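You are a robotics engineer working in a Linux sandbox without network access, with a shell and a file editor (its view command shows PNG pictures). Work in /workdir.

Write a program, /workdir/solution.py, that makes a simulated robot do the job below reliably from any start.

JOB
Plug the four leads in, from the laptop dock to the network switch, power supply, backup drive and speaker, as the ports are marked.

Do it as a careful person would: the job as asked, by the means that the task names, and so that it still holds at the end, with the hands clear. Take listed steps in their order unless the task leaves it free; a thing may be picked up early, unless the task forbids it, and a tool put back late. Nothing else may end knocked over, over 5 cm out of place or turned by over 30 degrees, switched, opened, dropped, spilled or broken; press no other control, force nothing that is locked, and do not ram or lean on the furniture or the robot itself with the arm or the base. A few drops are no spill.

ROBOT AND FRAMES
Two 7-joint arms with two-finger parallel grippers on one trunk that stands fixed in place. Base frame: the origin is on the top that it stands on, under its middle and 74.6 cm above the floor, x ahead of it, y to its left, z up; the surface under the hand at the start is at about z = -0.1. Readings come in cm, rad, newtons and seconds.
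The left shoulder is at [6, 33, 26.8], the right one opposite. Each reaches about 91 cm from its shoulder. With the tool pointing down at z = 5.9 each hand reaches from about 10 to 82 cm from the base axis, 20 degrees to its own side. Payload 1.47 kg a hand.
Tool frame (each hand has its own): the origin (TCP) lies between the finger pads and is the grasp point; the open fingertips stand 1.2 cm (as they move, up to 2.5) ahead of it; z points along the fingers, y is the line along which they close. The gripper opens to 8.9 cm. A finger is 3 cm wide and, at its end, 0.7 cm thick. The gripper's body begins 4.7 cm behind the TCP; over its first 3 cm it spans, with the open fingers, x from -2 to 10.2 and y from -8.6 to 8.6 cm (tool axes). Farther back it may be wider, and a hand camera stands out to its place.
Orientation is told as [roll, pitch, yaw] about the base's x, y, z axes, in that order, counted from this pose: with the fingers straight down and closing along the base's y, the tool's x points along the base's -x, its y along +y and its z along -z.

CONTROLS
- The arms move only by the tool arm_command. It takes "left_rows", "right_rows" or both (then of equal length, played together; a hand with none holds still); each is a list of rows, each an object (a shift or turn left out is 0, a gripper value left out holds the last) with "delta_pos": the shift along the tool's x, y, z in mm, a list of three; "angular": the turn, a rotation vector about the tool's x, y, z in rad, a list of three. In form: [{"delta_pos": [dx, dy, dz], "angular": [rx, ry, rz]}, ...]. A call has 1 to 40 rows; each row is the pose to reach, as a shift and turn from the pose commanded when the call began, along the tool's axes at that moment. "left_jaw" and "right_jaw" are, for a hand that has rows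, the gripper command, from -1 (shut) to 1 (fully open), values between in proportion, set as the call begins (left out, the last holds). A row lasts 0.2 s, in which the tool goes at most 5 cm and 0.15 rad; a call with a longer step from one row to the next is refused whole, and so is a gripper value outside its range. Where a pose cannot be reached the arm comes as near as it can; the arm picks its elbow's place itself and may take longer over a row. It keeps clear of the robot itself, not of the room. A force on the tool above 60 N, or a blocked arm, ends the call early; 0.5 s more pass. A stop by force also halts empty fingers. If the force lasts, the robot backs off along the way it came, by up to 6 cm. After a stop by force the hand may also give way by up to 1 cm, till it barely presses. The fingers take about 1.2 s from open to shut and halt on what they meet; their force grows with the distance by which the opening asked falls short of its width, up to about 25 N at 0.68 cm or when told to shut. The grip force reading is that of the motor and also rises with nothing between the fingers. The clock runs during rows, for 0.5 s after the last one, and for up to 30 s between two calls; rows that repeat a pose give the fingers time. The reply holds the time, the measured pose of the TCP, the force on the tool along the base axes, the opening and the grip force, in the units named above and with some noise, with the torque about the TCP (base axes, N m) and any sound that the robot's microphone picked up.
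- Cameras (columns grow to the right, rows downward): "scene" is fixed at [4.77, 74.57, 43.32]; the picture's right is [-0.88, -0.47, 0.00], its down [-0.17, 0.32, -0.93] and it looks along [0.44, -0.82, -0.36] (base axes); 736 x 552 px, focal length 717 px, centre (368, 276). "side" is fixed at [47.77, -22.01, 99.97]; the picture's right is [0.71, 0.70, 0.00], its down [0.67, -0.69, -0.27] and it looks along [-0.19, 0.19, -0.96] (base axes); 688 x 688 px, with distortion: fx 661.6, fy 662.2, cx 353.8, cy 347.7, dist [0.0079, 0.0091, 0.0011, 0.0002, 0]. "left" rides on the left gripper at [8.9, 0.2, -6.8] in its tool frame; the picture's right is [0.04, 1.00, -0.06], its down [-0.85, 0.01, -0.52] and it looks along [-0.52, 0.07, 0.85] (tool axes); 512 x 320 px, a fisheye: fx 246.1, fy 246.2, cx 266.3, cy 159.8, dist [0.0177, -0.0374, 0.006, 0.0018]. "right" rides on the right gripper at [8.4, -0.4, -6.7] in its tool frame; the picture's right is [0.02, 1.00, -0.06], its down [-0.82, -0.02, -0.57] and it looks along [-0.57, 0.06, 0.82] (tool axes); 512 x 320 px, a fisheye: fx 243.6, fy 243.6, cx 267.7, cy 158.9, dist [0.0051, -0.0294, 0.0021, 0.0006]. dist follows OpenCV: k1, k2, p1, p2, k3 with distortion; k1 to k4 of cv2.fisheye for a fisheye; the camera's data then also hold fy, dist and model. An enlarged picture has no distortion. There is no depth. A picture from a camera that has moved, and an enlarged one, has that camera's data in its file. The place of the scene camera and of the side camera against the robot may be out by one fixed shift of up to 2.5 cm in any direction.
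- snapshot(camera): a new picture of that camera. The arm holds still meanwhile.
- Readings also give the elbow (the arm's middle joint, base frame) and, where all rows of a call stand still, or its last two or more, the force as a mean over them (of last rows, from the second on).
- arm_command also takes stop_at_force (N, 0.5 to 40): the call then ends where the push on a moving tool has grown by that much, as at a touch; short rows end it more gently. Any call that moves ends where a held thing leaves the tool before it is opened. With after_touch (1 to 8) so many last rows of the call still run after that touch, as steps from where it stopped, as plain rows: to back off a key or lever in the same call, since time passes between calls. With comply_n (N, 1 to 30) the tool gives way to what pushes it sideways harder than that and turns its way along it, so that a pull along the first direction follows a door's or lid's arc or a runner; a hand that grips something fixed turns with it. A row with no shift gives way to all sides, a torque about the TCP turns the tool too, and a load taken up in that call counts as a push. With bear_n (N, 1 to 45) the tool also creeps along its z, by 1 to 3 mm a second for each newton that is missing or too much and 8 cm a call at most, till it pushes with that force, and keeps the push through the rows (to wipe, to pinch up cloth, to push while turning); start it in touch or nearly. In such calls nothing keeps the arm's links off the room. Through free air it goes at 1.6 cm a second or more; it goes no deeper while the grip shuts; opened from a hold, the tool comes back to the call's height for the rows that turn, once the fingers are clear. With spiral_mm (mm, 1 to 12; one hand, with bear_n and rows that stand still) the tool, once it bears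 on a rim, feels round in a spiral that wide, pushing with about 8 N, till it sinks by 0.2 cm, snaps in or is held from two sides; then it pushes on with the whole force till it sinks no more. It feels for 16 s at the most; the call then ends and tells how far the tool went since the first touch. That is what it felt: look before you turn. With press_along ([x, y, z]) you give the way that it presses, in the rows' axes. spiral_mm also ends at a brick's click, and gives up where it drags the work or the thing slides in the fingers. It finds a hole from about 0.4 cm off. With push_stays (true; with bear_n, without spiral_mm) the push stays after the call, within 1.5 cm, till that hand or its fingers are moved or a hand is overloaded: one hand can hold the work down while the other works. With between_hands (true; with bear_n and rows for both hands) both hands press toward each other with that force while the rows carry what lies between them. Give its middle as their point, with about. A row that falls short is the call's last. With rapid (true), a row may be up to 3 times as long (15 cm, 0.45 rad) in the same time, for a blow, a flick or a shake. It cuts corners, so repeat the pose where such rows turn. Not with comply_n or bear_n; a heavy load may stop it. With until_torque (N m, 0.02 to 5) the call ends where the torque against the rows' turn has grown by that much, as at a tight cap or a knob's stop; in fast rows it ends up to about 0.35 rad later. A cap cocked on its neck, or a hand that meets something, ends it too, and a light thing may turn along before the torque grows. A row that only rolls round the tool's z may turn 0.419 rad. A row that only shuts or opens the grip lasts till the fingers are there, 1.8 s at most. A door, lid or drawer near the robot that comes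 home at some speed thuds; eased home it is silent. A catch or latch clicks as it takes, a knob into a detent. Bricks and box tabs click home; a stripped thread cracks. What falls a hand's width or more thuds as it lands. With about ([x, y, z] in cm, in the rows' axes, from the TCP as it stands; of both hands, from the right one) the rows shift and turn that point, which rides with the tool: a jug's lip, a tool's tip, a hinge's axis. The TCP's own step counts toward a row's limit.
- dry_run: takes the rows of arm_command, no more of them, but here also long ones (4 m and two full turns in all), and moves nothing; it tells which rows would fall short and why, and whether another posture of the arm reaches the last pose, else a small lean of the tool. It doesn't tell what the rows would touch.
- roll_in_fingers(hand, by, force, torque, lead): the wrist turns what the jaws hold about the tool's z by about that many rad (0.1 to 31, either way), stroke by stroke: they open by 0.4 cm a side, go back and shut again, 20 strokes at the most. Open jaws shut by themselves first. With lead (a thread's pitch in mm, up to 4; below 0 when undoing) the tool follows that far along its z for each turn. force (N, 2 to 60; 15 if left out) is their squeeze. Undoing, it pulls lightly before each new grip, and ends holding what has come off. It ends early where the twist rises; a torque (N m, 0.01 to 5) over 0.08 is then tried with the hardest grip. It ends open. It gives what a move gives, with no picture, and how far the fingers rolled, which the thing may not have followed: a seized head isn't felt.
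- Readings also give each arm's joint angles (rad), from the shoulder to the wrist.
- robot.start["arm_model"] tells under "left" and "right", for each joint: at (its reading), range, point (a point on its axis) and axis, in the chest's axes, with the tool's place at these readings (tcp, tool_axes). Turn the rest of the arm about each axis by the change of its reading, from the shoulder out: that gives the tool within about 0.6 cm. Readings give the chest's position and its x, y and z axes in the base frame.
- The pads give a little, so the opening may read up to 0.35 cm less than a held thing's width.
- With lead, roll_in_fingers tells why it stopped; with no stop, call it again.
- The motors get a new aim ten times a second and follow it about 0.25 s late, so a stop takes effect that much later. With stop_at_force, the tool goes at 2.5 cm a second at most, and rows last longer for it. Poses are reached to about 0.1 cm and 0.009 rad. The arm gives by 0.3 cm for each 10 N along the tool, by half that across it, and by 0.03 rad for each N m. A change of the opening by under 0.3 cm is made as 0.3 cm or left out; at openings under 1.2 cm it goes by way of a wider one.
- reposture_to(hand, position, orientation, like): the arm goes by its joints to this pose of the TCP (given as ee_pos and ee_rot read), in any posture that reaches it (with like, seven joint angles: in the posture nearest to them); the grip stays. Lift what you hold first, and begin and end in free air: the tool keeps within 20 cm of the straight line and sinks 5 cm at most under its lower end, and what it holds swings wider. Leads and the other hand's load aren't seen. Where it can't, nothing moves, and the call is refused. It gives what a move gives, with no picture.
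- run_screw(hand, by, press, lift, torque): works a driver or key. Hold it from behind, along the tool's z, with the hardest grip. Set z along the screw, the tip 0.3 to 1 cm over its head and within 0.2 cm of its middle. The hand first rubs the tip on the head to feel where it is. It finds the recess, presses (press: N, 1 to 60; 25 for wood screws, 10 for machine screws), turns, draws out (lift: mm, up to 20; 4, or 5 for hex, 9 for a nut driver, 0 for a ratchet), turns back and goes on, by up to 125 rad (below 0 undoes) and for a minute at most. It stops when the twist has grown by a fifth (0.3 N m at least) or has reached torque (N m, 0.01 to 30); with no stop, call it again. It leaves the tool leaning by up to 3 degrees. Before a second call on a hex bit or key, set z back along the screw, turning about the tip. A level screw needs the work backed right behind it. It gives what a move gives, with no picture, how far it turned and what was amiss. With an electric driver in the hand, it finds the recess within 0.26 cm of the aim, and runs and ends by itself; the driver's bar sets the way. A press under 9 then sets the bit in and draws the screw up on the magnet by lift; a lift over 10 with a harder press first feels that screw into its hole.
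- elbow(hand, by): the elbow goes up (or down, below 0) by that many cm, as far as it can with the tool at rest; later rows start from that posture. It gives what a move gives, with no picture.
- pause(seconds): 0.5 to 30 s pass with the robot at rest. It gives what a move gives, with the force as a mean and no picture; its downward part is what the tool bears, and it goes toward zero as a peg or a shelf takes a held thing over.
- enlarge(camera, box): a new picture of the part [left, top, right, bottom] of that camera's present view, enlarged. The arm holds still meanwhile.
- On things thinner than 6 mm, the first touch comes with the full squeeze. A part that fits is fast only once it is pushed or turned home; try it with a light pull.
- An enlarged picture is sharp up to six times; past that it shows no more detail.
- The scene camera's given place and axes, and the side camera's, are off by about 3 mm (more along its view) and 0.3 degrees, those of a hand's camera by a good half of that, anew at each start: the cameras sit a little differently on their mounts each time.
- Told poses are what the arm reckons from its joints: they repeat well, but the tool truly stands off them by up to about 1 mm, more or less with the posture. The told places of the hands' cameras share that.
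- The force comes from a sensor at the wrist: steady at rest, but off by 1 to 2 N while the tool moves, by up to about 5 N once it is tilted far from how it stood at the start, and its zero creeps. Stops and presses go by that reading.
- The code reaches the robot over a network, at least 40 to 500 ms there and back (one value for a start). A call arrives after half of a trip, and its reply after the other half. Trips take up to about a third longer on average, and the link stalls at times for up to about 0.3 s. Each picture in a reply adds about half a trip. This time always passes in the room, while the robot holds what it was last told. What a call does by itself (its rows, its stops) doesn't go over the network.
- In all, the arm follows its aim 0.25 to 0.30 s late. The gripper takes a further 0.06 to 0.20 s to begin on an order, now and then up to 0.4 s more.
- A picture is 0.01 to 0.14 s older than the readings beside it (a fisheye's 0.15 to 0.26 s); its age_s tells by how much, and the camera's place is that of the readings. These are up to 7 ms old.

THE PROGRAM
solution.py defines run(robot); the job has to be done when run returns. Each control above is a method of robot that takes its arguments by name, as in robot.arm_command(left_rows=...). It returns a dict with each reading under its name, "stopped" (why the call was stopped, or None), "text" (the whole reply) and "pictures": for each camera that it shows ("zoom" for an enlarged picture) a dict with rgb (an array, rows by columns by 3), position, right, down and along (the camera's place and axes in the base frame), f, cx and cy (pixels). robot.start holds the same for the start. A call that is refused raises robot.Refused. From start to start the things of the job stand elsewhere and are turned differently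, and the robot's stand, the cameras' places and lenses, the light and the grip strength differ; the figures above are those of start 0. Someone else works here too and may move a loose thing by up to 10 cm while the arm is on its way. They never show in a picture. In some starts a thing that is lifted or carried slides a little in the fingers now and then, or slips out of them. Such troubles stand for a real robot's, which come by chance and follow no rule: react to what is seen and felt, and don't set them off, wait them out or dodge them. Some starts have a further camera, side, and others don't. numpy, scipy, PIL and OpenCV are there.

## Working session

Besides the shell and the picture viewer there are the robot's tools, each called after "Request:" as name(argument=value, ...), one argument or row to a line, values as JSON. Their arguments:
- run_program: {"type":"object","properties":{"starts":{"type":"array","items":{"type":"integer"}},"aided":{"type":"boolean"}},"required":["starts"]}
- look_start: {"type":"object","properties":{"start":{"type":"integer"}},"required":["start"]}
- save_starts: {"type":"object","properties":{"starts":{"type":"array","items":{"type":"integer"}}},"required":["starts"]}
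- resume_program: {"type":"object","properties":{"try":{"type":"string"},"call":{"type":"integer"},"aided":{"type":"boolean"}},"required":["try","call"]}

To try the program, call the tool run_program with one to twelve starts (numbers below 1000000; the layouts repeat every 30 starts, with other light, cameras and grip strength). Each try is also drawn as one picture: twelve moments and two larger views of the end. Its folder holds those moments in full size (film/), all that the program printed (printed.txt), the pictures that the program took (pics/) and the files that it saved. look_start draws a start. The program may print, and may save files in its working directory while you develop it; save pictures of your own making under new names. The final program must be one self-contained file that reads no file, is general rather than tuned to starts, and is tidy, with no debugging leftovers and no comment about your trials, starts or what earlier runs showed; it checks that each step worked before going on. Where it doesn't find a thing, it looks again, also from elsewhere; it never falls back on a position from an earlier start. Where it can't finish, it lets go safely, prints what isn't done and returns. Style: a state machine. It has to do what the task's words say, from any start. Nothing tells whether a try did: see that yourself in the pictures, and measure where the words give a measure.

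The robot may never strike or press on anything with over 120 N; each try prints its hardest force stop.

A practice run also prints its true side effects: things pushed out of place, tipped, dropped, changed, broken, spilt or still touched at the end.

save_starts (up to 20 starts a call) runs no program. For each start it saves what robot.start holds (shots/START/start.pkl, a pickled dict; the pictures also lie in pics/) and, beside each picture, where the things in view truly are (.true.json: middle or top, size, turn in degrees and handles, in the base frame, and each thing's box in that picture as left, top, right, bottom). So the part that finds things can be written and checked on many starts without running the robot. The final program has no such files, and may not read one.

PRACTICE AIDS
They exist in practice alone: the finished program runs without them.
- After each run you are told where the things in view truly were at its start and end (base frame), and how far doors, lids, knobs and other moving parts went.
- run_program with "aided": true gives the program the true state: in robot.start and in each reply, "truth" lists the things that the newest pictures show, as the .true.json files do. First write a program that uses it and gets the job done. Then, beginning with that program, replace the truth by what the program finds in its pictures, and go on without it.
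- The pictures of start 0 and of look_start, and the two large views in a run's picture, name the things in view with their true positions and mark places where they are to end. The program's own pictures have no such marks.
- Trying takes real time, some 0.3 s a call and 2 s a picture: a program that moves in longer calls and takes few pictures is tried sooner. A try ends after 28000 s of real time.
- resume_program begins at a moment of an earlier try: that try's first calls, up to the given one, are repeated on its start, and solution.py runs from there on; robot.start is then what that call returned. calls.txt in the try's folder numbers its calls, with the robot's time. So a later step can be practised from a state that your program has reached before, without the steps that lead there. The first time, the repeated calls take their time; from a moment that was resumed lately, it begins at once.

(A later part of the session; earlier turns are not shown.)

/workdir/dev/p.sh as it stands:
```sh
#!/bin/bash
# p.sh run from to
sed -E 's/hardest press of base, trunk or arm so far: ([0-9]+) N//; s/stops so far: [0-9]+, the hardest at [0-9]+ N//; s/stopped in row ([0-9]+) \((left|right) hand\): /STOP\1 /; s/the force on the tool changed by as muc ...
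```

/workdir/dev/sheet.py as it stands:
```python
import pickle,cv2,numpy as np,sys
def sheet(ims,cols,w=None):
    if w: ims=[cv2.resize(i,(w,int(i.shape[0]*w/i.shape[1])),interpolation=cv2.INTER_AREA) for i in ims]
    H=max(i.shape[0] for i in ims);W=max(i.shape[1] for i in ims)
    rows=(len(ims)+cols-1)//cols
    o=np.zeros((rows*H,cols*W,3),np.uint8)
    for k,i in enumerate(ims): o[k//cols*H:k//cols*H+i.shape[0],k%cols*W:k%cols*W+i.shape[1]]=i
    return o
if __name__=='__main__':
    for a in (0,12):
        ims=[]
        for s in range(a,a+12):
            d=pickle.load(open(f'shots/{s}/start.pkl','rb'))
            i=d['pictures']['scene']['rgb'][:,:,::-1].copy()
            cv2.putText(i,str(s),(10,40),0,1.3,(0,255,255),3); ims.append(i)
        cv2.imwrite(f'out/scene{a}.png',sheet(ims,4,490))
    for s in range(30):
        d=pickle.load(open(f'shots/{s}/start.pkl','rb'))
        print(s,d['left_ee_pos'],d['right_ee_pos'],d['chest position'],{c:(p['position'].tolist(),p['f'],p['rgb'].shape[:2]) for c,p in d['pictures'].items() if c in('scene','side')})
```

```bash
cd /workdir && cat parts/p1_geometry.py parts/p4_hand.py
```

```text
"""Plug the four leads in between the laptop dock and the devices beside it.

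The hand cameras read the labels over the ports and find the plugs.  Each plug
is pinched by its body, felt into its port, pushed until it snaps in and then
looked at.  Lengths are in cm, angles in rad and forces in N, in the base frame.
"""
from dataclasses import dataclass
from enum import Enum, auto
from functools import lru_cache
from itertools import permutations, product

import cv2
import numpy as np
from scipy import ndimage
from scipy.optimize import least_squares, minimize
from scipy.spatial.transform import Rotation

# ------------------------------------------------------------------ geometry

UP = np.array([0.0, 0.0, 1.0])
FINGERS_DOWN = np.diag([-1.0, 1.0, -1.0])
CORNERS = np.array([(x, y, z) for x in (-1, 1) for y in (-1, 1) for z in (-1, 1)], float)


def ahead(yaw):
    return np.array([np.cos(yaw), np.sin(yaw), 0.0])


def leftward(yaw):
    return ahead(yaw + np.pi / 2)


def level_axes(yaw):
    """Rows: ahead, left and up of something that faces this way."""
    return np.array([ahead(yaw), leftward(yaw), UP])


def wrap(angle):
    return (angle + np.pi) % (2 * np.pi) - np.pi


def unit(vector):
    return vector / np.linalg.norm(vector)


def level_distance(a, b):
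    return np.linalg.norm(np.asarray(a)[..., :2] - np.asarray(b)[..., :2], axis=-1)


def make_pose(position, yaw, lean=0.0, roll=0.0):
    """The position and orientation of a tool that faces yaw, its wrist leant back and rolled to the left."""
    return np.append(position, Rotation.from_euler("yxz", [-lean, -roll, yaw]).as_euler("xyz"))


def shifted(pose, shift):
    return pose + np.append(shift, [0, 0, 0])


def tool_axes(pose):
    """Columns: the tool's x, y and z."""
    return Rotation.from_euler("xyz", pose[3:]).as_matrix() @ FINGERS_DOWN


def from_tool(pose, points):
    return pose[:3] + np.asarray(points) @ tool_axes(pose).T


def to_tool(pose, points):
    return (points - pose[:3]) @ tool_axes(pose)


def pose_putting(tool_point, place, *angles):
    """The pose that brings this point of the tool to that place."""
    return make_pose(place - from_tool(make_pose(np.zeros(3), *angles), tool_point), *angles)


def blur(image, sigma):
    return cv2.GaussianBlur(image, (0, 0), sigma) if sigma > 0.3 else image


def box_points(low, high, spacing):
    """A lattice of points on the faces of a box."""
    ticks = [np.linspace(a, b, int(np.ceil((b - a) / spacing)) + 1) for a, b in zip(low, high)]
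    points = np.stack(np.meshgrid(*ticks), -1).reshape(-1, 3)
    return points[((points == low) | (points == high)).any(1)]


class View:
    """An enlarged, undistorted picture with its camera."""

    def __init__(self, picture, correction=0.0):
        self.rgb = np.asarray(picture["rgb"], np.float32)
        self.grey = self.rgb.mean(2)
        self.eye = np.asarray(picture["position"], float) + correction
        self.axes = np.array([picture[k] for k in ("right", "down", "along")], float)
        self.focal = picture["f"]
        self.centre = np.array([picture["cx"], picture["cy"]])

    def project(self, points):
        local = (points - self.eye) @ self.axes.T
        return local[..., :2] / np.maximum(local[..., 2:], 0.1) * self.focal + self.centre

    def shows(self, points, margin=0):
        pixels = self.project(points)
        return ((pixels >= margin) & (pixels < np.array(self.grey.shape[::-1]) - 1 - margin)).all(-1)

    def at_height(self, pixels, z):
        flat = (np.asarray(pixels, float) - self.centre) / self.focal
        rays = flat @ self.axes[:2] + self.axes[2]
        return self.eye + rays * (z - self.eye[2]) / np.minimum(rays[..., 2:], -0.2)

    def smoothed(self, image, point, cell):
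        """The image, blurred for sampling on a grid of this cell size near the point."""
        return blur(image, 0.4 * cell * self.focal / np.linalg.norm(point - self.eye))

    def sample(self, image, points):
        pixels = self.project(points).astype(np.float32)
        return cv2.remap(image, pixels, None, cv2.INTER_LINEAR, borderMode=cv2.BORDER_REPLICATE)


# ---------------------------------------------------------------- the things

@dataclass(frozen=True)
class Lead:
    """A kind of lead, with its plugs, its ports and the device at its far end."""
    name: str
    device: str
    device_size: tuple      # depth, width, height
    label: str
    letter_height: float
    hole: tuple             # width, height
    body: tuple             # the plug's length, width, height
    tip: float              # length of the part that enters the port
    is_round: bool
    hue: tuple              # weights of log red, green, blue that set it off from the desk

    @property
    def is_black(self):
        return max(self.hue) < 0


LEADS = (
    Lead("network", "network switch", (6.6, 9.4, 5.5), "NET", 0.778, (1.29, 0.92),
         (2.8, 1.5, 1.3), 1.3, False, (0.7, 0.3, -1.0)),
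    Lead("power", "power supply", (11.0, 7.8, 5.5), "POWER", 0.599, (0.67, 0.67),
         (3.0, 1.2, 1.2), 0.9, True, (-0.34, -0.33, -0.33)),
    Lead("drive", "backup drive", (12.5, 6.2, 10.0), "DRIVE", 0.748, (1.32, 0.57),
         (3.0, 1.7, 1.0), 0.9, False, (-0.8, -0.2, 1.0)),
    Lead("sound", "speaker", (8.5, 8.8, 15.1), "SOUND", 0.630, (0.47, 0.47),
         (2.8, 1.2, 1.2), 1.4, True, (-0.6, 1.0, -0.4)),
)
HUES = np.float32([lead.hue for lead in LEADS if not lead.is_black]).T
DOCK = "laptop dock"
DOCK_SIZE = (7.5, 19.4, 6.1)
PORT_HEIGHT = 3.0           # over the desk
LABEL_RISE = 1.72           # from a port's middle to its label's
RIM = 0.06
BOOT, BOOT_WIDTH = 0.9, 0.6   # the sleeve between a plug and its cord
CORD_RADIUS = 0.2


@dataclass
class Block:
    """An upright box, given by the middle of its lower front edge."""
    foot: np.ndarray
    yaw: float
    size: tuple

    def corners(self, margin=0.0):
        depth, width, height = self.size
        low, high = np.array([0, -width / 2, 0]), np.array([depth, width / 2, height])
        return self.foot + box_points(low - margin, high + margin, 1e3) @ level_axes(self.yaw)

    def distance(self, points):
        """From its faces; below zero inside."""
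        half = np.array(self.size) / 2
        beyond = abs((points - self.foot) @ level_axes(self.yaw).T - half * [1, 0, 1]) - half
        return np.linalg.norm(np.maximum(beyond, 0), axis=-1) + np.minimum(beyond.max(-1), 0)


FULL_OPENING = 8.9
FINGER_HALF = 1.55          # half a finger's width
FINGER_THICK = 0.75
FINGER_END = 2.48           # ahead of the TCP, when nearly shut
FINGERTIPS = np.array([0, 0, FINGER_END])
HEEL = np.array([FINGER_HALF, 0, FINGER_END])       # their lowest corner when the wrist leans back


def hand_boxes(opening):
    """The gripper as boxes (low, high) in its tool frame."""
    inner = opening / 2
    back = 1.3 * (opening / FULL_OPENING) ** 2
    one_side = [
        ((-FINGER_HALF, inner, -1.6 - back), (FINGER_HALF, inner + FINGER_THICK, FINGER_END - back)),
        ((-0.9, inner, -1.6 - back), (0.9, inner + 1.25, 1.9 - back)),
        ((-1.4, inner, -2.6 - back), (1.4, inner + 1.8, -1.2 - back)),
        ((-1.4, 0.5, -4.7), (1.4, inner + 3.2, -2.6 - back)),
        ((-0.8, 4.0, -7.7), (0.8, min(inner + 5.4, 8.6), -4.0)),
    ]
    other_side = [((a[0], -b[1], a[2]), (b[0], -a[1], b[2])) for a, b in one_side]
    return one_side + other_side + [
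        ((-2.25, -5.1, -7.7), (2.3, 5.1, -4.7)),         # body
        ((-3.2, -5.1, -12.0), (3.2, 5.1, -7.7)),
        ((-4.2, -5.3, -24.0), (4.2, 5.3, -12.0)),
        ((-5.35, -2.6, -12.2), (-3.0, 2.6, -7.7)),      # housing on its front
        ((7.6, -2.2, -10.2), (11.6, 2.2, -5.9)),        # camera
    ]


@lru_cache(maxsize=None)
def hand_points(opening):
    return np.vstack([box_points(np.array(low), np.array(high), 0.8 if high[2] > -4.5 else 1.6)
                      for low, high in hand_boxes(opening)])


def opening_hand():
    return np.vstack([hand_points(opening) for opening in (2.0, FULL_OPENING)])
# ------------------------------------------------------------------ the hands

# Straight edges of a fully open finger, in the tool frame.
FINGER_EDGES = np.array([
    [(1.1, 4.45, 1.09), (-1.0, 4.45, 1.09)],        # the pad's end
    [(-1.43, 4.45, 0.6), (-1.43, 4.45, -1.1)],        # the pad's front
    [(1.55, 5.21, 0.85), (1.55, 5.21, -0.45)],        # the back of the plate behind it
    [(1.45, 4.85, 1.17), (1.45, 5.15, 1.17)],         # that plate's end
])


def camera_error(views, pose):
    """How far a hand's camera sits off its told place, from its views of the two fingers."""
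    offsets = np.arange(-0.66, 0.67, 0.02)
    errors = np.stack(np.meshgrid(offsets, offsets, offsets), -1).reshape(-1, 3)
    across = np.arange(-1.0, 1.0, 0.01)
    score = -0.5 * (errors ** 2).sum(1)
    for view, side in zip(views, (-1, 1)):
        for first, last in from_tool(pose, FINGER_EDGES * [1, side, 1]):
            normal = unit(np.cross(first - view.eye, last - view.eye))
            strip = view.sample(np.sqrt(view.rgb), np.linspace(first, last, 40) + across[:, None, None] * normal)
            step = np.linalg.norm(np.gradient(blur(strip, 1.6), axis=0), axis=2)
            score += np.interp(errors @ -(normal @ tool_axes(pose)), across, (step / (step + 0.3)).mean(1))
    return errors[score.argmax()]


class Setback(Exception):
    """A step did not work out."""


# Resting poses with their joint angles.  Unfolded, an arm reaches farther.  With its wrist folded over,
# the last joint is in mid-range while the hand faces ahead.  Both elbows stand to the left, away from the wall.
UNFOLDED = {"left": (make_pose([29, 34, 32], 1.0), [0.54, -0.95, -0.34, 2.45, -0.28, 1.61, -1.82]),
            "right": (make_pose([28, -24, 32], -1.0), [-0.5, -1.03, 0.5, 2.42, 0.42, 1.68, -2.32])}
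FOLDED = {"left": (make_pose([26, 38, 28], 0.0), [1.2, -0.83, -0.76, 2.35, 2.6, -1.48, 0.69]),
          "right": (make_pose([25, -23, 28], 0.0), [-0.92, -0.77, 0.78, 2.32, -2.63, -1.44, -0.37])}
# Halfway between the two the hand points into the free middle, so that the elbow need not swing back.
HALF_FOLDED = {
    "left": (np.array([40.3, 16.4, 42.4, -1.15, 1.04, 1.16]), [0.75, -1.06, -0.19, 2.82, 1.25, 0.09, -1.93]),
    "right": (np.array([41.4, 0.5, 53.3, 1.44, -1.39, -1.27]), [-0.18, -0.87, 0.73, 2.33, -1.08, 0.15, -1.34])}
ARM_GIVE = 0.015        # for each newton
STILL_ROWS = [{"delta_pos": [0, 0, 0]}] * 7
SHOULDERS = {"left": np.array([6.0, 33.0, 26.8]), "right": np.array([6.0, -33.0, 26.8])}


def cramp(pose):
    """By how much the wrist comes nearer to a shoulder than is comfortable."""
    wrist = from_tool(pose, [0, 0, -24.7])
    return max(0.0, *(23 - level_distance(wrist, shoulder) for shoulder in SHOULDERS.values()))


def stretch(hand, pose):
    """By how much a folded wrist is farther out than it can hold the tool upright."""
    wrist = from_tool(pose, [0, 0, -24.7]) - SHOULDERS[hand.name]
    return np.hypot(max(level_distance(wrist, UP) - 33, 0), wrist[2] - 5) - 26


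class Hand:
    """One arm with its gripper and camera."""

    def __init__(self, robot, name):
        self.robot, self.name = robot, name
        self.heard = set()
        self.note(robot.start)
        self.posture, self.rest = None, self.pose
        self.lens = View(robot.start["pictures"][name])
        self.eye = to_tool(self.pose, self.lens.eye)
        self.eye_axes = self.lens.axes @ tool_axes(self.pose)
        self.eye_error = np.zeros(3)

    def note(self, reply):
        self.pose = np.array([*reply[self.name + "_ee_pos"], *reply[self.name + "_ee_rot"]], float)
        self.elbow, self.joints = reply[self.name + "_elbow"], reply[self.name + "_joint angles"]
        self.stopped = reply.get("stopped")
        self.opening, self.force = reply[self.name + "_opening"], np.array(reply[self.name + "_wrist_force"])
        sounds = " ".join(line for line in reply["text"].splitlines() if line.startswith("heard"))
        self.heard |= {sound for sound in ("snap", "pop") if sound in sounds}
        return reply

    def is_at(self, pose):
        return np.linalg.norm((pose - self.pose) * [1, 1, 1, 10, 10, 10]) < 0.9

    def rows(self, poses):
        return {self.name + "_rows": [
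            {"delta_pos": (10 * to_tool(self.pose, pose[:3])).tolist(),
             "angular": Rotation.from_matrix(tool_axes(self.pose).T @ tool_axes(pose)).as_rotvec().tolist()}
            for pose in poses]}

    def command(self, poses, opening=None, **options):
        if opening is not None:
            options[self.name + "_jaw"] = 2 * opening / FULL_OPENING - 1
        return self.note(self.robot.arm_command(**self.rows(poses), **options))

    def reaches(self, *poses):
        """Whether it can come down to each of these poses in turn."""
        way = [pose for low in poses for pose in (shifted(low, 6 * UP), low)]
        return "fall short" not in self.robot.dry_run(**self.rows(way))["text"]

    def move(self, *poses, step=4.0, opening=None, guard=None):
        """Go through the poses; False if a push of guard newtons or the arm's reach ends it early."""
        path = [self.pose]
        for pose in poses:
            change = pose - path[-1]
            count = np.ceil(max(np.linalg.norm(change[:3]) / step, np.linalg.norm(change[3:]) / 0.12))
            path += [*np.linspace(path[-1], pose, int(count) + 1)[1:], pose]
        options = {"stop_at_force": guard} if guard else {}
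        for first in range(1, len(path), 40):
            part = path[first:first + 40]
            self.command(part, opening, **options)
            if self.stopped or not self.is_at(part[-1]):
                return False
        self.mind_elbow()
        return True

    def bear(self, force, point, rows, **options):
        return self.note(self.robot.arm_command(
            **{self.name + "_rows": rows}, bear_n=round(np.linalg.norm(force), 1), about=point.tolist(),
            press_along=(unit(force) @ tool_axes(self.pose)).tolist(), **options))

    def ease_in(self, force, point):
        """Push with this force at a point of the tool, and let that point find its own way."""
        self.bear(force, point, STILL_ROWS, comply_n=2)

    def feel_for_hole(self, force, point):
        """Feel round with this point of the tool; True if it ends in a hole."""
        reply = self.bear(force, point, STILL_ROWS, comply_n=30, spiral_mm=4)
        return "it sank and bears again" in reply["text"]

    def press(self, force, point, rock=0.0):
        """Push firmly at a point of the tool, taking out the sideways strain of the last push.

        To rock, the wrist leans back about that point by this angle, then a little ahead, and returns.
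        """
        sideways = self.force - unit(force) * (self.force @ unit(force))
        relief = (10 * ARM_GIVE * sideways @ tool_axes(self.pose)).tolist()
        leans = np.interp(range(1, 15), [0, 5, 11, 13], [0, rock, -0.03, 0]).tolist() if rock else [0] * 7
        self.bear(force, point, [{"delta_pos": relief, "angular": [0, -lean, 0]} for lean in leans], comply_n=30)

    def mind_elbow(self):
        """Keep the wrist folded, for once it straightens out the elbow swings over to the wall."""
        shoulder = SHOULDERS[self.name]
        to_left = np.cross(unit(self.pose[:3] - shoulder), self.elbow - shoulder)[2]
        if self.posture is FOLDED and self.joints[5] > -0.5 and to_left > 1.5:
            self.note(self.robot.elbow(hand=self.name, by=-3))

    def shift(self, by, **options):
        return self.move(shifted(self.pose, by), **options)

    def set_opening(self, opening):
        self.command([self.pose] * 3, opening)

    def take_posture(self, posture):
        """Go to rest in this posture, by the joints if the arm is not there already."""
        self.rest, goal = posture[self.name]
        if posture is self.posture and self.is_at(self.rest):
            return
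        self.posture = None
        for stage in (HALF_FOLDED, posture) if abs(goal[4] - self.joints[4]) > 2 else (posture,):
            pose, joints = stage[self.name]
            self.note(self.robot.reposture_to(hand=self.name, position=pose[:3].tolist(),
                                              orientation=pose[3:].tolist(), like=joints))
            if self.stopped:
                raise Setback(f"the {self.name} arm did not get into its posture")
        self.posture = posture

    def look(self, point, radius):
        """An enlarged view of what lies within the radius of the point."""
        local = self.eye_axes @ (to_tool(self.pose, point) - self.eye)
        middle = self.lens.centre + self.lens.focal * np.arccos(unit(local)[2]) * unit(local[:2] + 1e-9)
        half = min(round(self.lens.focal * np.arctan(radius / np.linalg.norm(local))), 125)
        col, row = np.clip(middle, half, np.array(self.lens.grey.shape[::-1]) - half).astype(int).tolist()
        reply = self.robot.enlarge(camera=self.name, box=[col - half, row - half, col + half, row + half])
        return View(reply["pictures"]["zoom"], tool_axes(self.pose) @ self.eye_error)

    def calibrate(self):
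        self.set_opening(FULL_OPENING)
        views = [self.look(from_tool(self.pose, [0.3, 4.6 * side, 0.8]), 2.3) for side in (-1, 1)]
        self.eye_error = self.eye_error + camera_error(views, self.pose)

    def solids(self):
        """The corners of the gripper's parts that stand in its camera's view."""
        return [from_tool(self.pose, box_points(np.array(low) - 0.1, np.array(high) + 0.1, 1e3))
                for low, high in hand_boxes(self.opening) if high[2] > -4.0]
```

```bash
cd /workdir && cat parts/p5_desk.py; sed -n 1,40p parts/p2_ports.py; cat dev/spy.py; cat dev/ed.py dev/lib.py
```

```text
# ------------------------------------------------------------------- the desk

@dataclass(frozen=True)
class Grip:
    """A way for the fingers to stand astride a plug's body or boot."""
    gap: float              # from its front to theirs
    lean: float
    depth: float = 0.0      # by which they reach below it
    rock: float = 0.15      # the angle by which the plug may be rocked in its port
    is_firm: bool = True

    def pose(self, plug, roll=0.0):
        from_heel = [self.gap + 2 * FINGER_HALF * np.cos(self.lean), 0, plug.lead.body[2] / 2 + self.depth]
        front = HEEL + to_tool(make_pose(np.zeros(3), 0, self.lean), from_heel)
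        return pose_putting(front, plug.front, plug.yaw, self.lean, roll)

    def width(self, lead):
        return lead.body[1] if self.gap < lead.body[0] else BOOT_WIDTH


# For a plug on the desk, and for one that sits in its port.  The later ones suit taller devices.
GRIPS = Grip(0.5, 0.0), Grip(1.3, 0.0), Grip(2.95, 0.07, is_firm=False)
SECOND_GRIPS = Grip(3.0, 0.13, 0.6, rock=0.06), Grip(2.8, 0.25, 1.0, rock=0.05)
# For a plug that is only to be laid elsewhere.
MOVING_GRIPS = *GRIPS[:2], Grip(0.3, 0.12), Grip(-1.4, 0.0)


def plug_points(plug):
    half = np.array(plug.lead.body) / 2
    return plug.middle + box_points(-half, half + [plug.lead.tip, 0, 0], 1.0) @ level_axes(plug.yaw)


def plug_at(port, gap=0.0):
    """A plug on a port's axis, its body this far from the device."""
    return Plug(port.lead, port.mouth - ahead(port.yaw) * (gap + port.lead.body[0] / 2), port.yaw, 1.0)


def plug_ending(lead, end, earlier):
    """A supposed plug at the end of a cord that comes from an earlier point."""
    x, y, _ = end - earlier
    yaw = np.arctan2(y, x)
    return Plug(lead, end + ahead(yaw) * (lead.body[0] / 2 + BOOT) + UP * lead.body[2] / 2, yaw, 0.0)


class Desk:
    """The row of devices with its ports, and the room that it leaves for the hands."""

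    def __init__(self, pairs):
        """Pairs: the two ports of each lead.  The dock's are those that stand closest together."""
        on_dock = min(product(*pairs), key=lambda ports: np.std([port.mouth[1] for port in ports]))
        self.ports = [port for pair in pairs for port in sorted(pair, key=lambda p: p not in on_dock)]
        for port in self.ports:
            port.device = DOCK if port in on_dock else port.lead.device
        x, y, z = np.array([port.mouth for port in self.ports]).T
        self.yaw = -np.arctan(np.polyfit(y, x, 1)[0])
        for port in self.ports:
            port.yaw = self.yaw
        self.origin = np.mean([port.mouth for port in on_dock], 0)
        self.touches = []
        self.set_height(np.median(z) - PORT_HEIGHT)
        sideways = [self.local(port.mouth)[1] for port in self.ports]
        self.span = min(sideways), max(sideways)

    def under(self, point):
        return np.append(point[:2], self.height)

    def local(self, points):
        """Behind the devices' faces, to the left of the dock's middle and over the desk."""
        return (points - self.origin) @ level_axes(self.yaw).T

    def before(self, point, distance):
        return self.under(point) - ahead(self.yaw) * distance

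    def ends(self, lead):
        return [port for port in self.ports if port.lead is lead]

    def is_desk(self, points):
        behind, sideways, _ = np.moveaxis(self.local(points), -1, 0)
        return (behind < 19) & (points[..., 0] > 0) & (sideways > self.span[0] - 24) & (sideways < self.span[1] + 16)

    def devices(self):
        return [Block(self.origin, self.yaw, DOCK_SIZE)] + [
            Block(self.under(port.mouth), self.yaw, port.lead.device_size) for port in self.ports if port.device != DOCK]

    def blocks(self, but=None):
        """What stands on the desk: devices, the robot and the plugs in their ports (but this one)."""
        blocks = self.devices() + [Block(self.under([-10, 0]), 0.0, (18, 16, 10))]
        blocks += [Block(self.under(shoulder - [8.3, 0, 0]), 0.0, (16.6, 16.6, 1.2)) for shoulder in SHOULDERS.values()]
        for port in self.ports:
            if port.plugged and port is not but:
                length, width, height = port.lead.body
                blocks.append(Block(plug_at(port).tail - UP * height / 2, self.yaw, (length + BOOT, width, height)))
        return blocks

    def clearance(self, pose, points, but=None):
        """Between these points of the tool and whatever stands in the way of them from above."""
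        points = from_tool(pose, points)
        behind, sideways, _ = self.local(points).T
        gaps = [19 - behind.max(), sideways.min() - self.span[0] + 24]
        for block in self.blocks(but):
            if level_distance(block.foot, pose) < 36:
                gaps.append(block.distance(np.maximum(points, [-np.inf, -np.inf, block.foot[2] + 0.3])).min())
        return min(gaps)

    def route(self, start, goal, points, lowest=7.0):
        """Up, across and down to the goal, no higher than these points of the tool need."""
        margin = min(1.2, *(self.clearance(end, points) - 0.1 for end in (start, goal)))
        for height in self.height + np.arange(lowest, 23.0):
            first, second = (shifted(end, UP * max(height - end[2], 0)) for end in (start, goal))
            count = 2 + int(level_distance(start, goal) / 1.5 + np.linalg.norm(goal[3:] - start[3:]) / 0.2)
            if all(self.clearance(pose, points) > margin for pose in np.linspace(first, second, count)):
                return first, second, goal
        raise Setback("no clear way")

    def grip_for(self, port, grips, room):
        """The first of these grips that leaves so much room between the hand and the port's device."""
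        return max(grips, key=lambda grip: min(self.clearance(grip.pose(plug_at(port)), hand_points(1.5), port), room))

    def room_over(self, pose, least):
        """The lowest pose over this one in which the hand has room to open."""
        poses = [shifted(pose, UP * rise) for rise in range(least, 24)]
        return next((pose for pose in poses if self.clearance(pose, opening_hand()) > 0.6), poses[-1])

    def seated_pose(self, port, grip):
        """The hand with a plug home in the port; a round plug is rolled as far as the arm needs."""
        rolls = np.linspace(0, 0.7, 8) if port.lead.is_round else [0.0]
        return min((grip.pose(plug_at(port), roll) for roll in rolls), key=cramp)

    def felt(self, height):
        """Go by the height at which the fingers have touched the desk."""
        self.touches.append(height)
        self.set_height(np.percentile(self.touches, 30))

    def set_height(self, height):
        self.height = self.origin[2] = height
        for port in self.ports:
            port.mouth[2] = height + PORT_HEIGHT

    def viewpoint(self, hand, point, yaw, slant, distance, lean):
        """A pose whose camera looks down at the point, slanting ahead, from as near as there is room."""
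        sight = ahead(yaw) * np.sin(slant) - UP * np.cos(slant)
        for further in range(20):
            pose = pose_putting(hand.eye, point - sight * (distance + further), yaw, lean)
            if self.clearance(pose, opening_hand()) > 1.2:
                return pose
        raise Setback("no room to look")

    def chart(self, hand, point, radius, port=None):
        """Map the desk round a point, or the level of the plug in a port."""
        hiding = hand.solids() + [block.corners(0.05) for block in self.blocks(but=port)]
        level = port.mouth[2] - 0.55 if port else self.height
        return DeskMap(hand.look(point, radius), level, hiding, self.is_desk, 0.1 if radius > 9 else 0.04)
# ------------------------------------------------------------ reading ports

def arc(x, y, rx, ry, first, last):
    angles = np.radians(np.linspace(first, last, 14))
    return list(zip(x + rx * np.cos(angles), y + ry * np.sin(angles)))


# Bold sans-serif capitals as an advance and strokes, in letter heights.
STEM = [(0.2, 0), (0.2, 1)]
BOWL = [(0.2, 0.92)] + arc(0.56, 0.68, 0.26, 0.24, 90, -90) + [(0.2, 0.44)]
LETTERS = {
    "D": (1.05, [STEM, [(0.2, 0.92)] + arc(0.48, 0.5, 0.4, 0.42, 90, -90) + [(0.2, 0.08)]]),
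    "E": (0.97, [STEM] + [[(0.2, y), (0.8, y)] for y in (0.08, 0.5, 0.92)]),
    "I": (0.40, [STEM]),
    "N": (1.05, [[(0.19, 0), (0.19, 1), (0.86, 0), (0.86, 1)]]),
    "O": (1.13, [arc(0.565, 0.5, 0.4, 0.43, 0, 360)]),
    "P": (0.97, [STEM, BOWL]),
    "R": (1.05, [STEM, [(1.06 * x, y) for x, y in BOWL], [(0.62, 0.44), (0.9, 0)]]),
    "S": (0.97, [arc(0.48, 0.72, 0.31, 0.21, 20, 270) + arc(0.48, 0.29, 0.34, 0.22, 90, -165)]),
    "T": (0.89, [[(0.44, 0), (0.44, 1)], [(0.09, 0.92), (0.8, 0.92)]]),
    "U": (1.05, [[(0.19, 1)] + arc(0.52, 0.39, 0.33, 0.32, 180, 360) + [(0.85, 1)]]),
    "V": (0.97, [[(0.12, 1), (0.485, 0), (0.85, 1)]]),
    "W": (1.37, [[(0.1, 1), (0.37, 0), (0.685, 1), (1.0, 0), (1.27, 1)]]),
}
FACE_WIDE, FACE_TOP, FACE_BOTTOM = 1.9, 2.35, -0.8


@lru_cache(maxsize=None)
def port_pattern(lead, cell):
    """A grid (right, up) over a port's face, and its label, rim and hole drawn on it."""
    right = np.arange(-FACE_WIDE, FACE_WIDE + cell / 2, cell)
    up = np.arange(FACE_TOP, FACE_BOTTOM, -cell)
    fine = 0.01
    x, y = np.meshgrid(np.arange(-FACE_WIDE, FACE_WIDE + cell, fine), np.arange(FACE_TOP, FACE_BOTTOM, -fine))
    text = np.zeros(x.shape, np.uint8)
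    size = lead.letter_height
    pen = -sum(LETTERS[letter][0] for letter in lead.label) / 2
    for letter in lead.label:
        advance, strokes = LETTERS[letter]
        for stroke in strokes:


# ======== development wrapper ========
import pickle as _pk, time as _t, traceback as _tb
np.set_printoptions(precision=2,suppress=True,linewidth=200)
_out=open('trace.txt','w'); _print=print; _msgs=[]
def print(*a,**k):
    _print(*a,**k,file=_out)
    if _tb.extract_stack()[-2].name in('run','report')[:1 if ONLY else 2]: _msgs.append(' '.join(map(str,a)))
class Spy:
    def __init__(s,r): s.r=r; s.start=r.start; s.Refused=r.Refused; s.n=0; s.log=[]; s.state=''; s.clock=0; s.truth=None; s.seq=''
    def __getattr__(s,name):
        def f(**k):
            s.n+=1; o=getattr(s.r,name)(**k); s.clock=o.get('clock',s.clock)
            if name=='enlarge':
                q=dict(o['pictures']['zoom']); h=[h for h in s.job.hands if h.name==k['camera']][0]
                s.truth=o.get('truth'); q.update(rgb=cv2.imencode('.jpg',q['rgb'],[1,97])[1],tag=s.state,cam=h.name,pose=h.pose,open=h.opening,err=h.eye_error,truth=s.truth,n=s.n); s.log.append(q)
            elif name=='dry_run':
                if 'short' in o['text']: print('   dry',o['text'][:170])
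            else:
                h='left' if 'left_rows' in k or k.get('hand')=='left' else 'right'
                ex=[l.replace('hand out of reach, approached as far as the arm can','SHORT').replace(' (1 is at the shoulder)','')[:150] for l in o['text'].split('\n') if not l.startswith(('left_','right_','left joints','right joints','chest','clock','truth','hardest','stops so'))]
                d=s.job.desk; p=np.array(o[h+'_ee_pos']); F=np.array(o[h+'_wrist_force'])
                if d and s.state in('carry','enter_port','push_home'):
                    p=level_axes(d.yaw)@(p-d.seated_pose(s.job.port,s.job.grip)[:3]); F=level_axes(d.yaw)@F
                print('   ',s.n,h[0],p,np.array(o[h+'_ee_rot']),F,o[h+'_opening'],*[a[0].replace('s','g')+str(b) for a,b in k.items() if a in('bear_n','stop_at_force','by','spiral_mm')],'ROCK'*('bear_n' in k and len(k[h+'_rows'])>7),'E%.0f J%.1f,%.1f'%(o[h+'_elbow'][1],o[h+'_joint angles'][3],o[h+'_joint angles'][5]),*ex)
            return o
        return f
def _wrap(cls,name,after):
    g=getattr(cls,name)
    def f(self,*a,**k):
        o=g(self,*a,**k); after(self,o,*a,**k); return o
    setattr(cls,name,f)
def _pl(p): return f'{p.lead.name[0]} {p.middle[:2]} {p.yaw:.2f} m{p.match:.2f}'
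def run(robot):
    S=Spy(robot); job=S.job=Job(S); t0=_t.process_time()
    for st in State:
        if st.name!='DONE':
            def mk(n,g):
                def f():
                    S.state=n; p=job.port; S.seq+={'free_plug':'F','fetch_plug':'T','follow_cord':'C','regrip':'R','pick':'.'}.get(n,'')+(p.lead.name[0] if n=='enter_port' else '')
                    if n=='find_plug' and (S.clock>LIMIT or S.n>900): return State.WITHDRAW
                    print(f'== {n} call {S.n} t {S.clock:.0f} pic {len(S.log)}',*((p.lead.name,p.device) if p and n!='find_plug' else ()))
                    o=g()
                    if n=='get_ready': print('  cam',[h.eye_error for h in job.hands])
                    if n=='read_ports' and ONLY:
                        for k,q in enumerate(job.desk.ports): q.tries=0 if k in ONLY else 99
                        job.round=ROUNDS
                    if n=='read_ports': print('  desk',job.desk.height,job.desk.yaw,job.desk.origin,np.array([[*job.desk.local(p.mouth),p.match] for p in job.desk.ports]).T)
                    if n=='pick': print('  touch',np.array(job.desk.touches))
                    return o
                return f
            setattr(job,st.name.lower(),mk(st.name.lower(),getattr(job,st.name.lower())))
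    def ch(self,o,hand,point,radius,port=None):
        S.log[-1]['chart']=dict(hiding=hand.solids()+[b.corners(.05) for b in self.blocks(but=port)],desk=o.desk,cell=o.cell,origin=self.origin,yaw=self.yaw,span=self.span,seat=port and (port.lead.name,port.mouth),lead=job.plug and job.plug.lead.name)
        o.pic=len(S.log)-1
    _wrap(Desk,'chart',ch)
    _wrap(DeskMap,'plugs',lambda m,o,lead:_tb.extract_stack()[-3].name in('<listcomp>','plugs') or print('  pic',m.pic,*map(_pl,o),sep=' | '))
    _wrap(DeskMap,'standoff',lambda m,o,home:print('  seat',home.lead.name,o and round(o,2)))
    _wrap(DeskMap,'cord',lambda m,o,*a:S.log[m.pic].update(cord=o))
    _wrap(DeskMap,'clutter',lambda m,o,*a,**k:S.state=='sight_plug' and print('  clutter %.2f'%o))
    g_=find_ports
    def fp(v):
        o=g_(v)
        if S.state=='gauge_port': print('  gauge',*[(p.lead.name,job.desk.local(p.mouth),round(p.match,2)) for p in o if p.lead is job.port.lead])
        return o
    globals()['find_ports']=fp
    try: job.run()
    finally:
        print('END t %.0f cpu %.0f'%(S.clock,_t.process_time()-t0))
        if job.desk: print('WANT',*['%.1f,%.1f'%tuple(plug_at(p).along((p.lead.tip-BOOT)/2)[:2]) for p in sorted(job.desk.ports,key=lambda p:LEADS.index(p.lead))],'z%.1f'%(job.desk.height+3))
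        _print(S.seq); _print('; '.join(f'{m} x{_msgs.count(m)}' for m in dict.fromkeys(_msgs)).replace(' x1;',';')); _out.close()
        _pk.dump(S.log,open('log.pkl','wb'))
def sub(f,*pairs):
    f='/workdir/'+f; s=open(f).read()
    for a,b in pairs:
        if isinstance(a,tuple):
            i=s.index(a[0]); j=s.index(a[1],i) if a[1] else len(s); s=s[:i]+b+s[j:]
        else:
            assert a in s,a; s=s.replace(a,b)
    open(f,'w').write(s)
import glob,sys
sys.path.insert(0,'/workdir/dev')
for _f in sorted(glob.glob('/workdir/parts/p*.py')): exec(compile(open(_f).read(),_f,'exec'))
import data,time,pickle
from sheet import sheet
np.set_printoptions(precision=2,suppress=True,linewidth=200)
def chart_of(q):
    c=q['chart']; v=View(q,tool_axes(q['pose'])@q['err'])
    d=Desk.__new__(Desk); d.origin=c['origin']; d.yaw=c['yaw']; d.span=c['span']
    return DeskMap(v,c['desk'],c['hiding'],d.is_desk,c['cell'])
def chart_img(m,plugs=(),size=420):
    a,b=np.meshgrid(np.arange(m.seen.shape[0]),np.arange(m.seen.shape[1]),indexing='ij')
    g=np.stack([m.origin[0]+a*m.cell,m.origin[1]+b*m.cell,a*0+m.level],-1)
    i=np.uint8(255*(m.view.sample(m.view.rgb,g)/255)**.8)[:,:,::-1].copy()
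    j=np.zeros_like(i); j[m.seen]=128
    for l,c in zip(LEADS,((0,255,255),(255,255,255),(255,0,0),(0,255,0))): j[m.mask[l]>0]=c
    for p in plugs:
        P=lambda x:tuple(np.int32((x[:2]-m.origin)/m.cell)[::-1].tolist())
        cv2.line(i,P(p.tail),P(p.front),(0,0,255),1); cv2.circle(i,P(p.front),3,(0,0,255),1)
    k=size/max(i.shape); return [cv2.resize(x[::-1,::-1],None,fx=k,fy=k,interpolation=cv2.INTER_AREA) for x in(i,j)]
def R(s): return data.load(glob.glob(f'/workdir/runs/{s}')[0])
```

```bash
cd /workdir && ls runs | tail -8; dev/s.sh 044_175 | cut -c1-220 | head -120; cat dev/s.sh dev/c.py dev/show.py
```

```text
042_start176
043_start105
043_start132
043_start176
043_start179
043_start70
044_start175
044_start176
1:== get_ready c0 p0
12:== read_ports c13 p4
23:== find_plug c27 p13
25: pic | 13 | n [ 36.56 -10.05] 0.65 m0.97
26: pic | 14 | n [ 36.61 -10.02] 0.65 m0.94
40: pic | 19 | s [44.25 -6.71] 0.05 m0.88
41:== sight_plug c41 p20 network laptop dock
43: pic | 20 | n [36.54 -9.84] 0.66 m0.96
44: clutter 0.12
45:== pick c43 p21 network laptop dock
66: seat network -0.16
68:== find_plug c59 p22
79: pic | 26 | n [19.11 23.28] 0.54 m0.95
80: pic | 27 | n [19.14 23.28] 0.54 m0.92
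88:== sight_plug c75 p30 network network switch
90: pic | 30 | n [19.17 23.38] 0.55 m0.93
91: clutter 0.00
92:== pick c77 p31 network network switch
96: 81 l [18.58 22.97 3.21] [-0. 0. 0.55] [0.3 0.1 0. ] 2.47 b-3 E34 J2.8,-0.4 left SHORT: row 1
114: seat network -0.04
116:== find_plug c94 p32
118: pic | 32 | p [37.46 8.06] 1.10 m0.95 | p [35.17 20.84] 0.41 m0.94
119: pic | 33 | p [37.48 8.11] 1.10 m0.97
120: pic | 34 | p [35.2 20.9] 0.40 m0.96
127:== sight_plug c102 p37 power laptop dock
129: pic | 37 | p [37.61 8.22] 1.11 m0.97
130: clutter 0.00
131:== pick c104 p38 power laptop dock
153: seat power -0.04
155:== find_plug c121 p39
157: pic | 39 | p [35.27 20.52] 0.52 m0.94 | p [32.06 9.98] -1.54 m0.65
158: pic | 40 | p [35.37 20.71] 0.53 m0.92
159: pic | 41 | p [32.1 10.2] -1.40 m0.61
166:== sight_plug c129 p44 power power supply
168: pic | 44 | p [35.37 20.77] 0.55 m0.97
169: clutter 0.00
170:== pick c131 p45 power power supply
192: seat power 0.0
194:== find_plug c148 p46
197: pic | 46 | d [ 45.22 -19.24] 0.11 m0.93 | d [ 52.69 -25.32] 0.45 m0.63
198: pic | 47 | d [ 45.19 -19.22] 0.11 m0.92
199: pic | 48 | d [ 52.82 -25.25] 0.48 m0.60
201: pic | 49 | d [ 45.26 -19.26] 0.12 m0.92 | d [ 52.8 -25.44] 0.43 m0.73
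202: pic | 50 | d [ 45.23 -19.25] 0.12 m0.92
203: pic | 51 | d [ 52.92 -25.28] 0.48 m0.70
205: pic | 52 | d [ 45.32 -19.23] 0.10 m0.94
206: pic | 53 | d [ 45.26 -19.21] 0.11 m0.82
208: pic | 54 | d [ 45.34 -19.25] 0.12 m0.94 | d [ 52.52 -25.62] 0.45 m0.59
209: pic | 55 | d [ 45.32 -19.23] 0.11 m0.83
216:== sight_plug c168 p59 drive backup drive
218: pic | 59 | d [ 45.3 -19.24] 0.12 m0.92
219: clutter 0.00
220:== pick c170 p60 drive backup drive
242: seat drive 0.0
244:== find_plug c187 p61
246: pic | 61 | d [ 53.57 -26.33] 1.11 m0.77
247: pic | 62 | d [ 53.66 -26.16] 1.07 m0.67
249: pic | 63 | d [ 53.64 -26.18] 1.09 m0.91
250: pic | 64 | d [ 53.69 -26.16] 1.08 m0.88
252:== free_plug c193 p65 drive laptop dock
254: pic | 65 | d [ 53.9 -26.17] 1.08 m0.93
266:== find_plug c207 p66
268: pic | 66 | d [ 42.04 -24.39] -0.90 m0.55
271: pic | 68 | d [ 42.08 -24.33] -0.89 m0.57
278: pic | 72 | d [ 42.32 -24.25] -0.83 m0.64
281: pic | 74 | d [ 42.29 -24.19] -0.75 m0.63
283: 224 r [56.02 -8.01 15.39] [ 0.01 -0. 1.78] [ 0.4 0.7 -0.2] 8.88 E-20 J0.5,-1.6 right SHORT: row 15 (row 15: joint 6 at its en
292: pic | 80 | d [ 41.87 -24.22] -0.92 m0.56
299: pic | 84 | d [ 42. -24.09] -0.87 m0.58
301:== follow_cord c241 p86 drive laptop dock
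304:== free_plug c245 p88 drive laptop dock
306: pic | 88 | d [ 42.27 -24.2 ] -0.73 m0.57
314:free_plug: the drive lead caught on the way
320:== find_plug c259 p89
322: pic | 89 | d [ 42.87 -24.31] -0.77 m0.61
325: pic | 91 | d [ 42.93 -24.32] -0.83 m0.68 | d [ 39.09 -20.62] -0.26 m0.56
333: pic | 96 | d [ 42.89 -24.25] -0.83 m0.76
336: pic | 98 | d [ 42.9 -24.26] -0.83 m0.77
338: 277 r [56.06 -8.09 15.41] [ 0.01 -0. 1.78] [ 0.4 1.1 -0.5] 8.88 E-20 J0.4,-1.6 right SHORT: row 15 (row 15: joint 6 at its en
347: pic | 104 | d [ 42.59 -24.27] -0.89 m0.57
354: pic | 108 | d [ 42.73 -24.05] -0.83 m0.74
356:== follow_cord c294 p110 drive laptop dock
359:== free_plug c298 p112 drive laptop dock
361: pic | 112 | d [ 42.92 -24.28] -0.83 m0.69
369:free_plug: the drive lead caught on the way
375:== find_plug c312 p113
377: pic | 113 | d [ 43.16 -24.15] -0.84 m0.73
380: pic | 115 | d [ 43.12 -24.04] -0.84 m0.79
387: pic | 119 | d [ 43.18 -24.11] -0.83 m0.81
390: pic | 121 | d [ 43.18 -24.12] -0.83 m0.81
392: 329 r [56.08 -8.09 15.46] [0. 0.01 1.78] [ 0.4 1. -0.4] 8.88 E-20 J0.4,-1.6 right SHORT: row 15 (row 15: the arm is stretched
401: pic | 127 | d [ 42.94 -23.96] -0.84 m0.71
408: pic | 131 | d [ 42.99 -23.87] -0.84 m0.83
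409: pic | 132 | d [ 42.86 -23.93] -0.89 m0.56
414: pic | 134 | s [44.31 -6.66] 0.02 m0.84
415:== find_plug c350 p135
417: pic | 135 | s [44.21 -6.67] 0.03 m0.90
418: pic | 136 | s [44.21 -6.66] 0.02 m0.87
420: pic | 137 | s [ 50.34 -36.82] 0.04 m0.87
421: pic | 138 | s [ 50.34 -36.78] 0.04 m0.84
427:== sight_plug c360 p141 sound laptop dock
429: pic | 141 | s [44.36 -6.65] 0.02 m0.89
430: clutter 0.00
431:== pick c362 p142 sound laptop dock
452: seat sound -0.08
454:== find_plug c378 p143
456: pic | 143 | s [ 50.36 -36.82] 0.02 m0.87
457: pic | 144 | s [ 50.33 -36.77] 0.03 m0.84
463:== sight_plug c385 p147 sound speaker
465: pic | 147 | s [ 50.42 -36.78] 0.03 m0.84
466: clutter 0.00
467:== pick c387 p148 sound speaker
487: seat sound 0.44
488:== regrip c402 p149 sound speaker
504:== find_plug c415 p149
506: pic | 149 | d [ 43.15 -24.16] -0.84 m0.72
509: pic | 151 | d [ 43.11 -24.07] -0.84 m0.79
516: pic | 155 | d [ 43.14 -24.06] -0.83 m0.81
519: pic | 157 | d [ 43.16 -24.08] -0.83 m0.82
521: 432 r [56.11 -8.12 15.45] [ 0. -0. 1.78] [ 0.4 0.7 -0.7] 8.88 E-20 J0.5,-1.6 right SHORT: row 15 (row 15: the arm is stretche
#!/bin/bash
/workdir/dev/p.sh $1 | grep -n -E "^==|^[a-z_]+:|pic \|.*\| |seat|clutter|pop|SHORT|limit|leant" | grep -v -E "take_stock|recover|check_below|== carry|== enter_port|== push_home|gauge_port|== check_seat" | sed -E 's/ call ([0-9]+) t [0-9]+ pic / c\1 p/' | cut -c1-${2:-130}
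exec(open('/workdir/dev/lib.py').read())
ims=[]
for a in sys.argv[1:]:
    r,ks=a.split(':'); L=R(r.replace('_','_start'))
    for k in eval(ks+','):
        m=chart_of(L[k]); P=[p for l in LEADS for p in m.plugs(l)]
        print(a,k,*[f'{p.lead.name[0]} {p.middle[:2]} {p.yaw:.2f} m{p.match:.2f}' for p in P],sep=' | ')
        ims+=chart_img(m,P,380)
cv2.imwrite('/workdir/out/show.png',sheet(ims,4,None))
import sys,pickle,cv2,numpy as np
sys.path.insert(0,'/workdir/dev')
from sheet import sheet
run=sys.argv[1]; import data,glob; L=data.load(glob.glob(f'/workdir/runs/{run}*')[0])
idx=eval(sys.argv[2]); cols=int(sys.argv[3]); w=int(sys.argv[4]) if len(sys.argv)>4 else None
g=float(sys.argv[5]) if len(sys.argv)>5 else 1
ims=[]
for k in idx:
    i=L[k]['rgb'][:,:,::-1].copy(); i=(255*(i/255.)**g).astype(np.uint8); cv2.putText(i,f"{k} {L[k]['tag']}",(5,22),0,0.7,(0,255,255),2); ims.append(i)
cv2.imwrite('/workdir/out/show.png',sheet(ims,cols,w))
```

```bash
cd /workdir && python dev/show.py 044_start175 "[46,51,65,66,67,88,89,90,113]" 3 460 0.8; dev/p.sh 044_175 250 320 | cut -c1-170
```

```text
 pic | 64 | d [ 53.69 -26.16] 1.08 m0.88
== gauge_port call 193 t 347 pic 65 drive laptop dock
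== free_plug call 193 t 347 pic 65 drive laptop dock
 194 r [ 54.63 -29.07 23.18] [-0.01 0. 0.24] [0. 0.4 0. ] 8.88 E-23 J1.2,-1.5
 pic | 65 | d [ 53.9 -26.17] 1.08 m0.93
 198 r [ 47.53 -31.21 7.12] [-0. -0. -0.45] [ 0. 0.5 -0.4] 1.39 E-18 J1.9,-1.1
 199 r [ 47.51 -31.17 7.13] [-0. -0. -0.45] [ 0.2 0.7 -0.4] 1.39 E-18 J1.9,-1.1
 200 r [ 47.5 -31.2 3.02] [ 0.01 0. -0.45] [ 0.3 0.6 -0.3] 1.39 g7.0 E-18 J1.9,-1.0
 201 r [ 47.51 -31.19 2.35] [ 0.01 0. -0.45] [0.3 0.7 0.4] 1.39 g3.5 E-18 J1.9,-1.0 STOP11 touch
 202 r [ 47.51 -31.19 2.35] [ 0.01 0. -0.45] [0.3 0.6 0.1] 1.39 E-18 J1.9,-1.0
 203 r [ 47.53 -31.18 2.43] [-0. 0. -0.45] [0.5 0.7 0. ] 0.31 E-18 J1.9,-1.0
 204 r [ 35.47 -18.68 4.38] [ 0. -0.01 0.25] [ 1.2 0.2 -0.2] 0.31 g8 E-16 J2.3,-0.8
 205 r [ 34.33 -18.95 2.78] [-0. -0. 0.24] [4.9 0.1 0.7] 0.31 g8 E-16 J2.4,-0.7
 206 r [ 34.38 -18.96 2.84] [-0. -0.01 0.24] [ 0.2 0.6 -0.3] 1.51 E-16 J2.3,-0.7
 207 r [ 34.07 -18.89 7.77] [0. 0. 0.24] [ 0.4 0.6 -0.3] 1.51 E-17 J2.3,-0.8
== take_stock call 207 t 382 pic 66 drive laptop dock
== find_plug call 207 t 382 pic 66
 208 r [ 38.99 -15.63 24.64] [0. 0. 0.24] [ 0.2 0.4 -0.3] 8.88 E-17 J1.8,-1.3
 pic | 66 | d [ 42.04 -24.39] -0.90 m0.55
 pic | 67
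 211 r [ 40.08 -20.08 24.7 ] [-0. 0. 0.24] [ 0.3 0.7 -0.5] 8.88 E-18 J1.9,-1.3
 pic | 68 | d [ 42.08 -24.33] -0.89 m0.57
 pic | 69
 214 r [ 48.66 -11.2 26.56] [ 0. -0.15 0.24] [ 0. 0.6 -0.6] 8.88 E-15 J1.4,-1.4
 pic | 70
 216 r [ 54.7 -18.51 26.03] [ 0. -0.01 0.24] [ 0.2 0.6 -0.3] 8.88 E-20 J1.0,-1.7
 pic | 71
 218 r [ 32.41 -19.41 25.82] [ 0. -0. 0.25] [ 0.2 0.9 -0.5] 8.88 E-21 J2.1,-1.3
 pic | 72 | d [ 42.32 -24.25] -0.83 m0.64
 pic | 73
 221 r [ 32.66 -19.92 25.82] [ 0. -0. 0.24] [ 0.2 0.8 -0.2] 8.88 E-21 J2.1,-1.3
 pic | 74 | d [ 42.29 -24.19] -0.75 m0.63
 pic | 75
 224 r [56.02 -8.01 15.39] [ 0.01 -0. 1.78] [ 0.4 0.7 -0.2] 8.88 E-20 J0.5,-1.6 right SHORT: row 15 (row 15: joint 6 at its end; short by 0.7 cm and 0.035 rad)
 pic | 76
 226 r [ 59.65 -19.75 15.24] [-0. -0.01 1.81] [ 0. 0.7 -0.4] 8.88 E-24 J0.8,-1.5
 pic | 77
 228 r [55.5 -7.62 18.1 ] [ 0.01 -0.01 0.24] [-0.1 0.8 -0.6] 8.88 E-20 J0.4,-1.7
 pic | 78
 230 r [ 58.6 -19.46 18.03] [-0.01 0.01 0.24] [ 0.2 0.9 -0.5] 8.88 E-23 J0.8,-1.5
 pic | 79
 232 r [ 51.91 -23.82 25.98] [0. 0.01 0.24] [ 0.2 0.7 -0.6] 8.88 E-22 J1.3,-1.5
 pic | 80 | d [ 41.87 -24.22] -0.92 m0.56
 pic | 81
 235 r [47.49 -6.86 25.99] [0. 0. 0.24] [ 0.1 0.8 -0.5] 8.88 E-16 J1.1,-1.6
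 pic | 82
 237 r [40.03 -3.17 25.48] [-0. -0.01 0.24] [ 0. 0.7 -0.3] 8.88 E-15 J1.4,-1.4
 pic | 83
 239 r [ 47.25 -30.6 25.47] [ 0. -0. 0.24] [-0.1 1.2 -0.4] 8.88 E-25 J1.6,-1.3
 pic | 84 | d [ 42. -24.09] -0.87 m0.58
 pic | 85
== follow_cord call 241 t 429 pic 86 drive laptop dock
 242 r [ 45.24 -22.88 22.57] [ 0. -0. 0.24] [ 0. 0.5 -0.3] 8.88 E-22 J1.7,-1.2
 244 r [ 34.68 -17.46 22.61] [0. 0.01 0.25] [-0.1 0.5 -0.4] 8.88 E-24 J2.0,-1.1
== free_plug call 245 t 435 pic 88 drive laptop dock
 246 r [ 37.44 -18.58 23.06] [-0. 0. 0.25] [ 0. 0.7 -0.5] 8.88 E-22 J1.9,-1.2
 pic | 88 | d [ 42.27 -24.2 ] -0.73 m0.57
 250 r [ 43.58 -21.23 6.11] [ 0. 0. -0.29] [ 0.2 0.9 -0.5] 1.39 E-16 J2.0,-1.0
 251 r [ 43.58 -21.23 6.13] [ 0. 0. -0.29] [ 0.2 0.9 -0.6] 1.39 E-16 J2.0,-1.0
 252 r [ 43.6 -21.18 3.04] [ 0. 0. -0.28] [0.4 0.8 0. ] 1.39 g7.0 E-15 J2.0,-0.9
 253 r [ 43.55 -21.12 2.35] [ 0. 0. -0.28] [0.2 0.8 0.1] 1.39 g3.5 E-15 J2.0,-0.9 STOP11 touch
 254 r [ 43.55 -21.12 2.35] [ 0. 0. -0.28] [ 0.3 0.6 -0.4] 1.39 E-15 J2.0,-0.9
 255 r [ 43.53 -21.11 2.42] [ 0. 0. -0.29] [ 0. 0.7 -0.5] 0.29 E-15 J2.0,-0.9
 256 r [ 43.53 -21.37 4.41] [ 0. -0.01 -0.36] [ 3.1 0.7 -2.2] 0.29 g8 E-15 J2.0,-0.9 STOP9 touch
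free_plug: the drive lead caught on the way
== recover call 256 t 454 pic 89 drive laptop dock
 257 r [ 43.63 -21.38 4.91] [ 0. -0.01 -0.36] [ 6.2 0.1 -4.6] 0.29 g6 E-15 J2.0,-0.9 STOP2 touch
 258 r [ 43.73 -21.3 4.8 ] [ 0. -0.01 -0.36] [ 0.1 0.7 -0.5] 1.49 E-15 J2.0,-1.0
 259 r [ 43.37 -21.4 10.02] [ 0. -0.01 -0.36] [ 0.3 0.9 -0.6] 1.49 E-15 J2.0,-1.1
== take_stock call 259 t 460 pic 89 drive laptop dock
== find_plug call 259 t 460 pic 89
```

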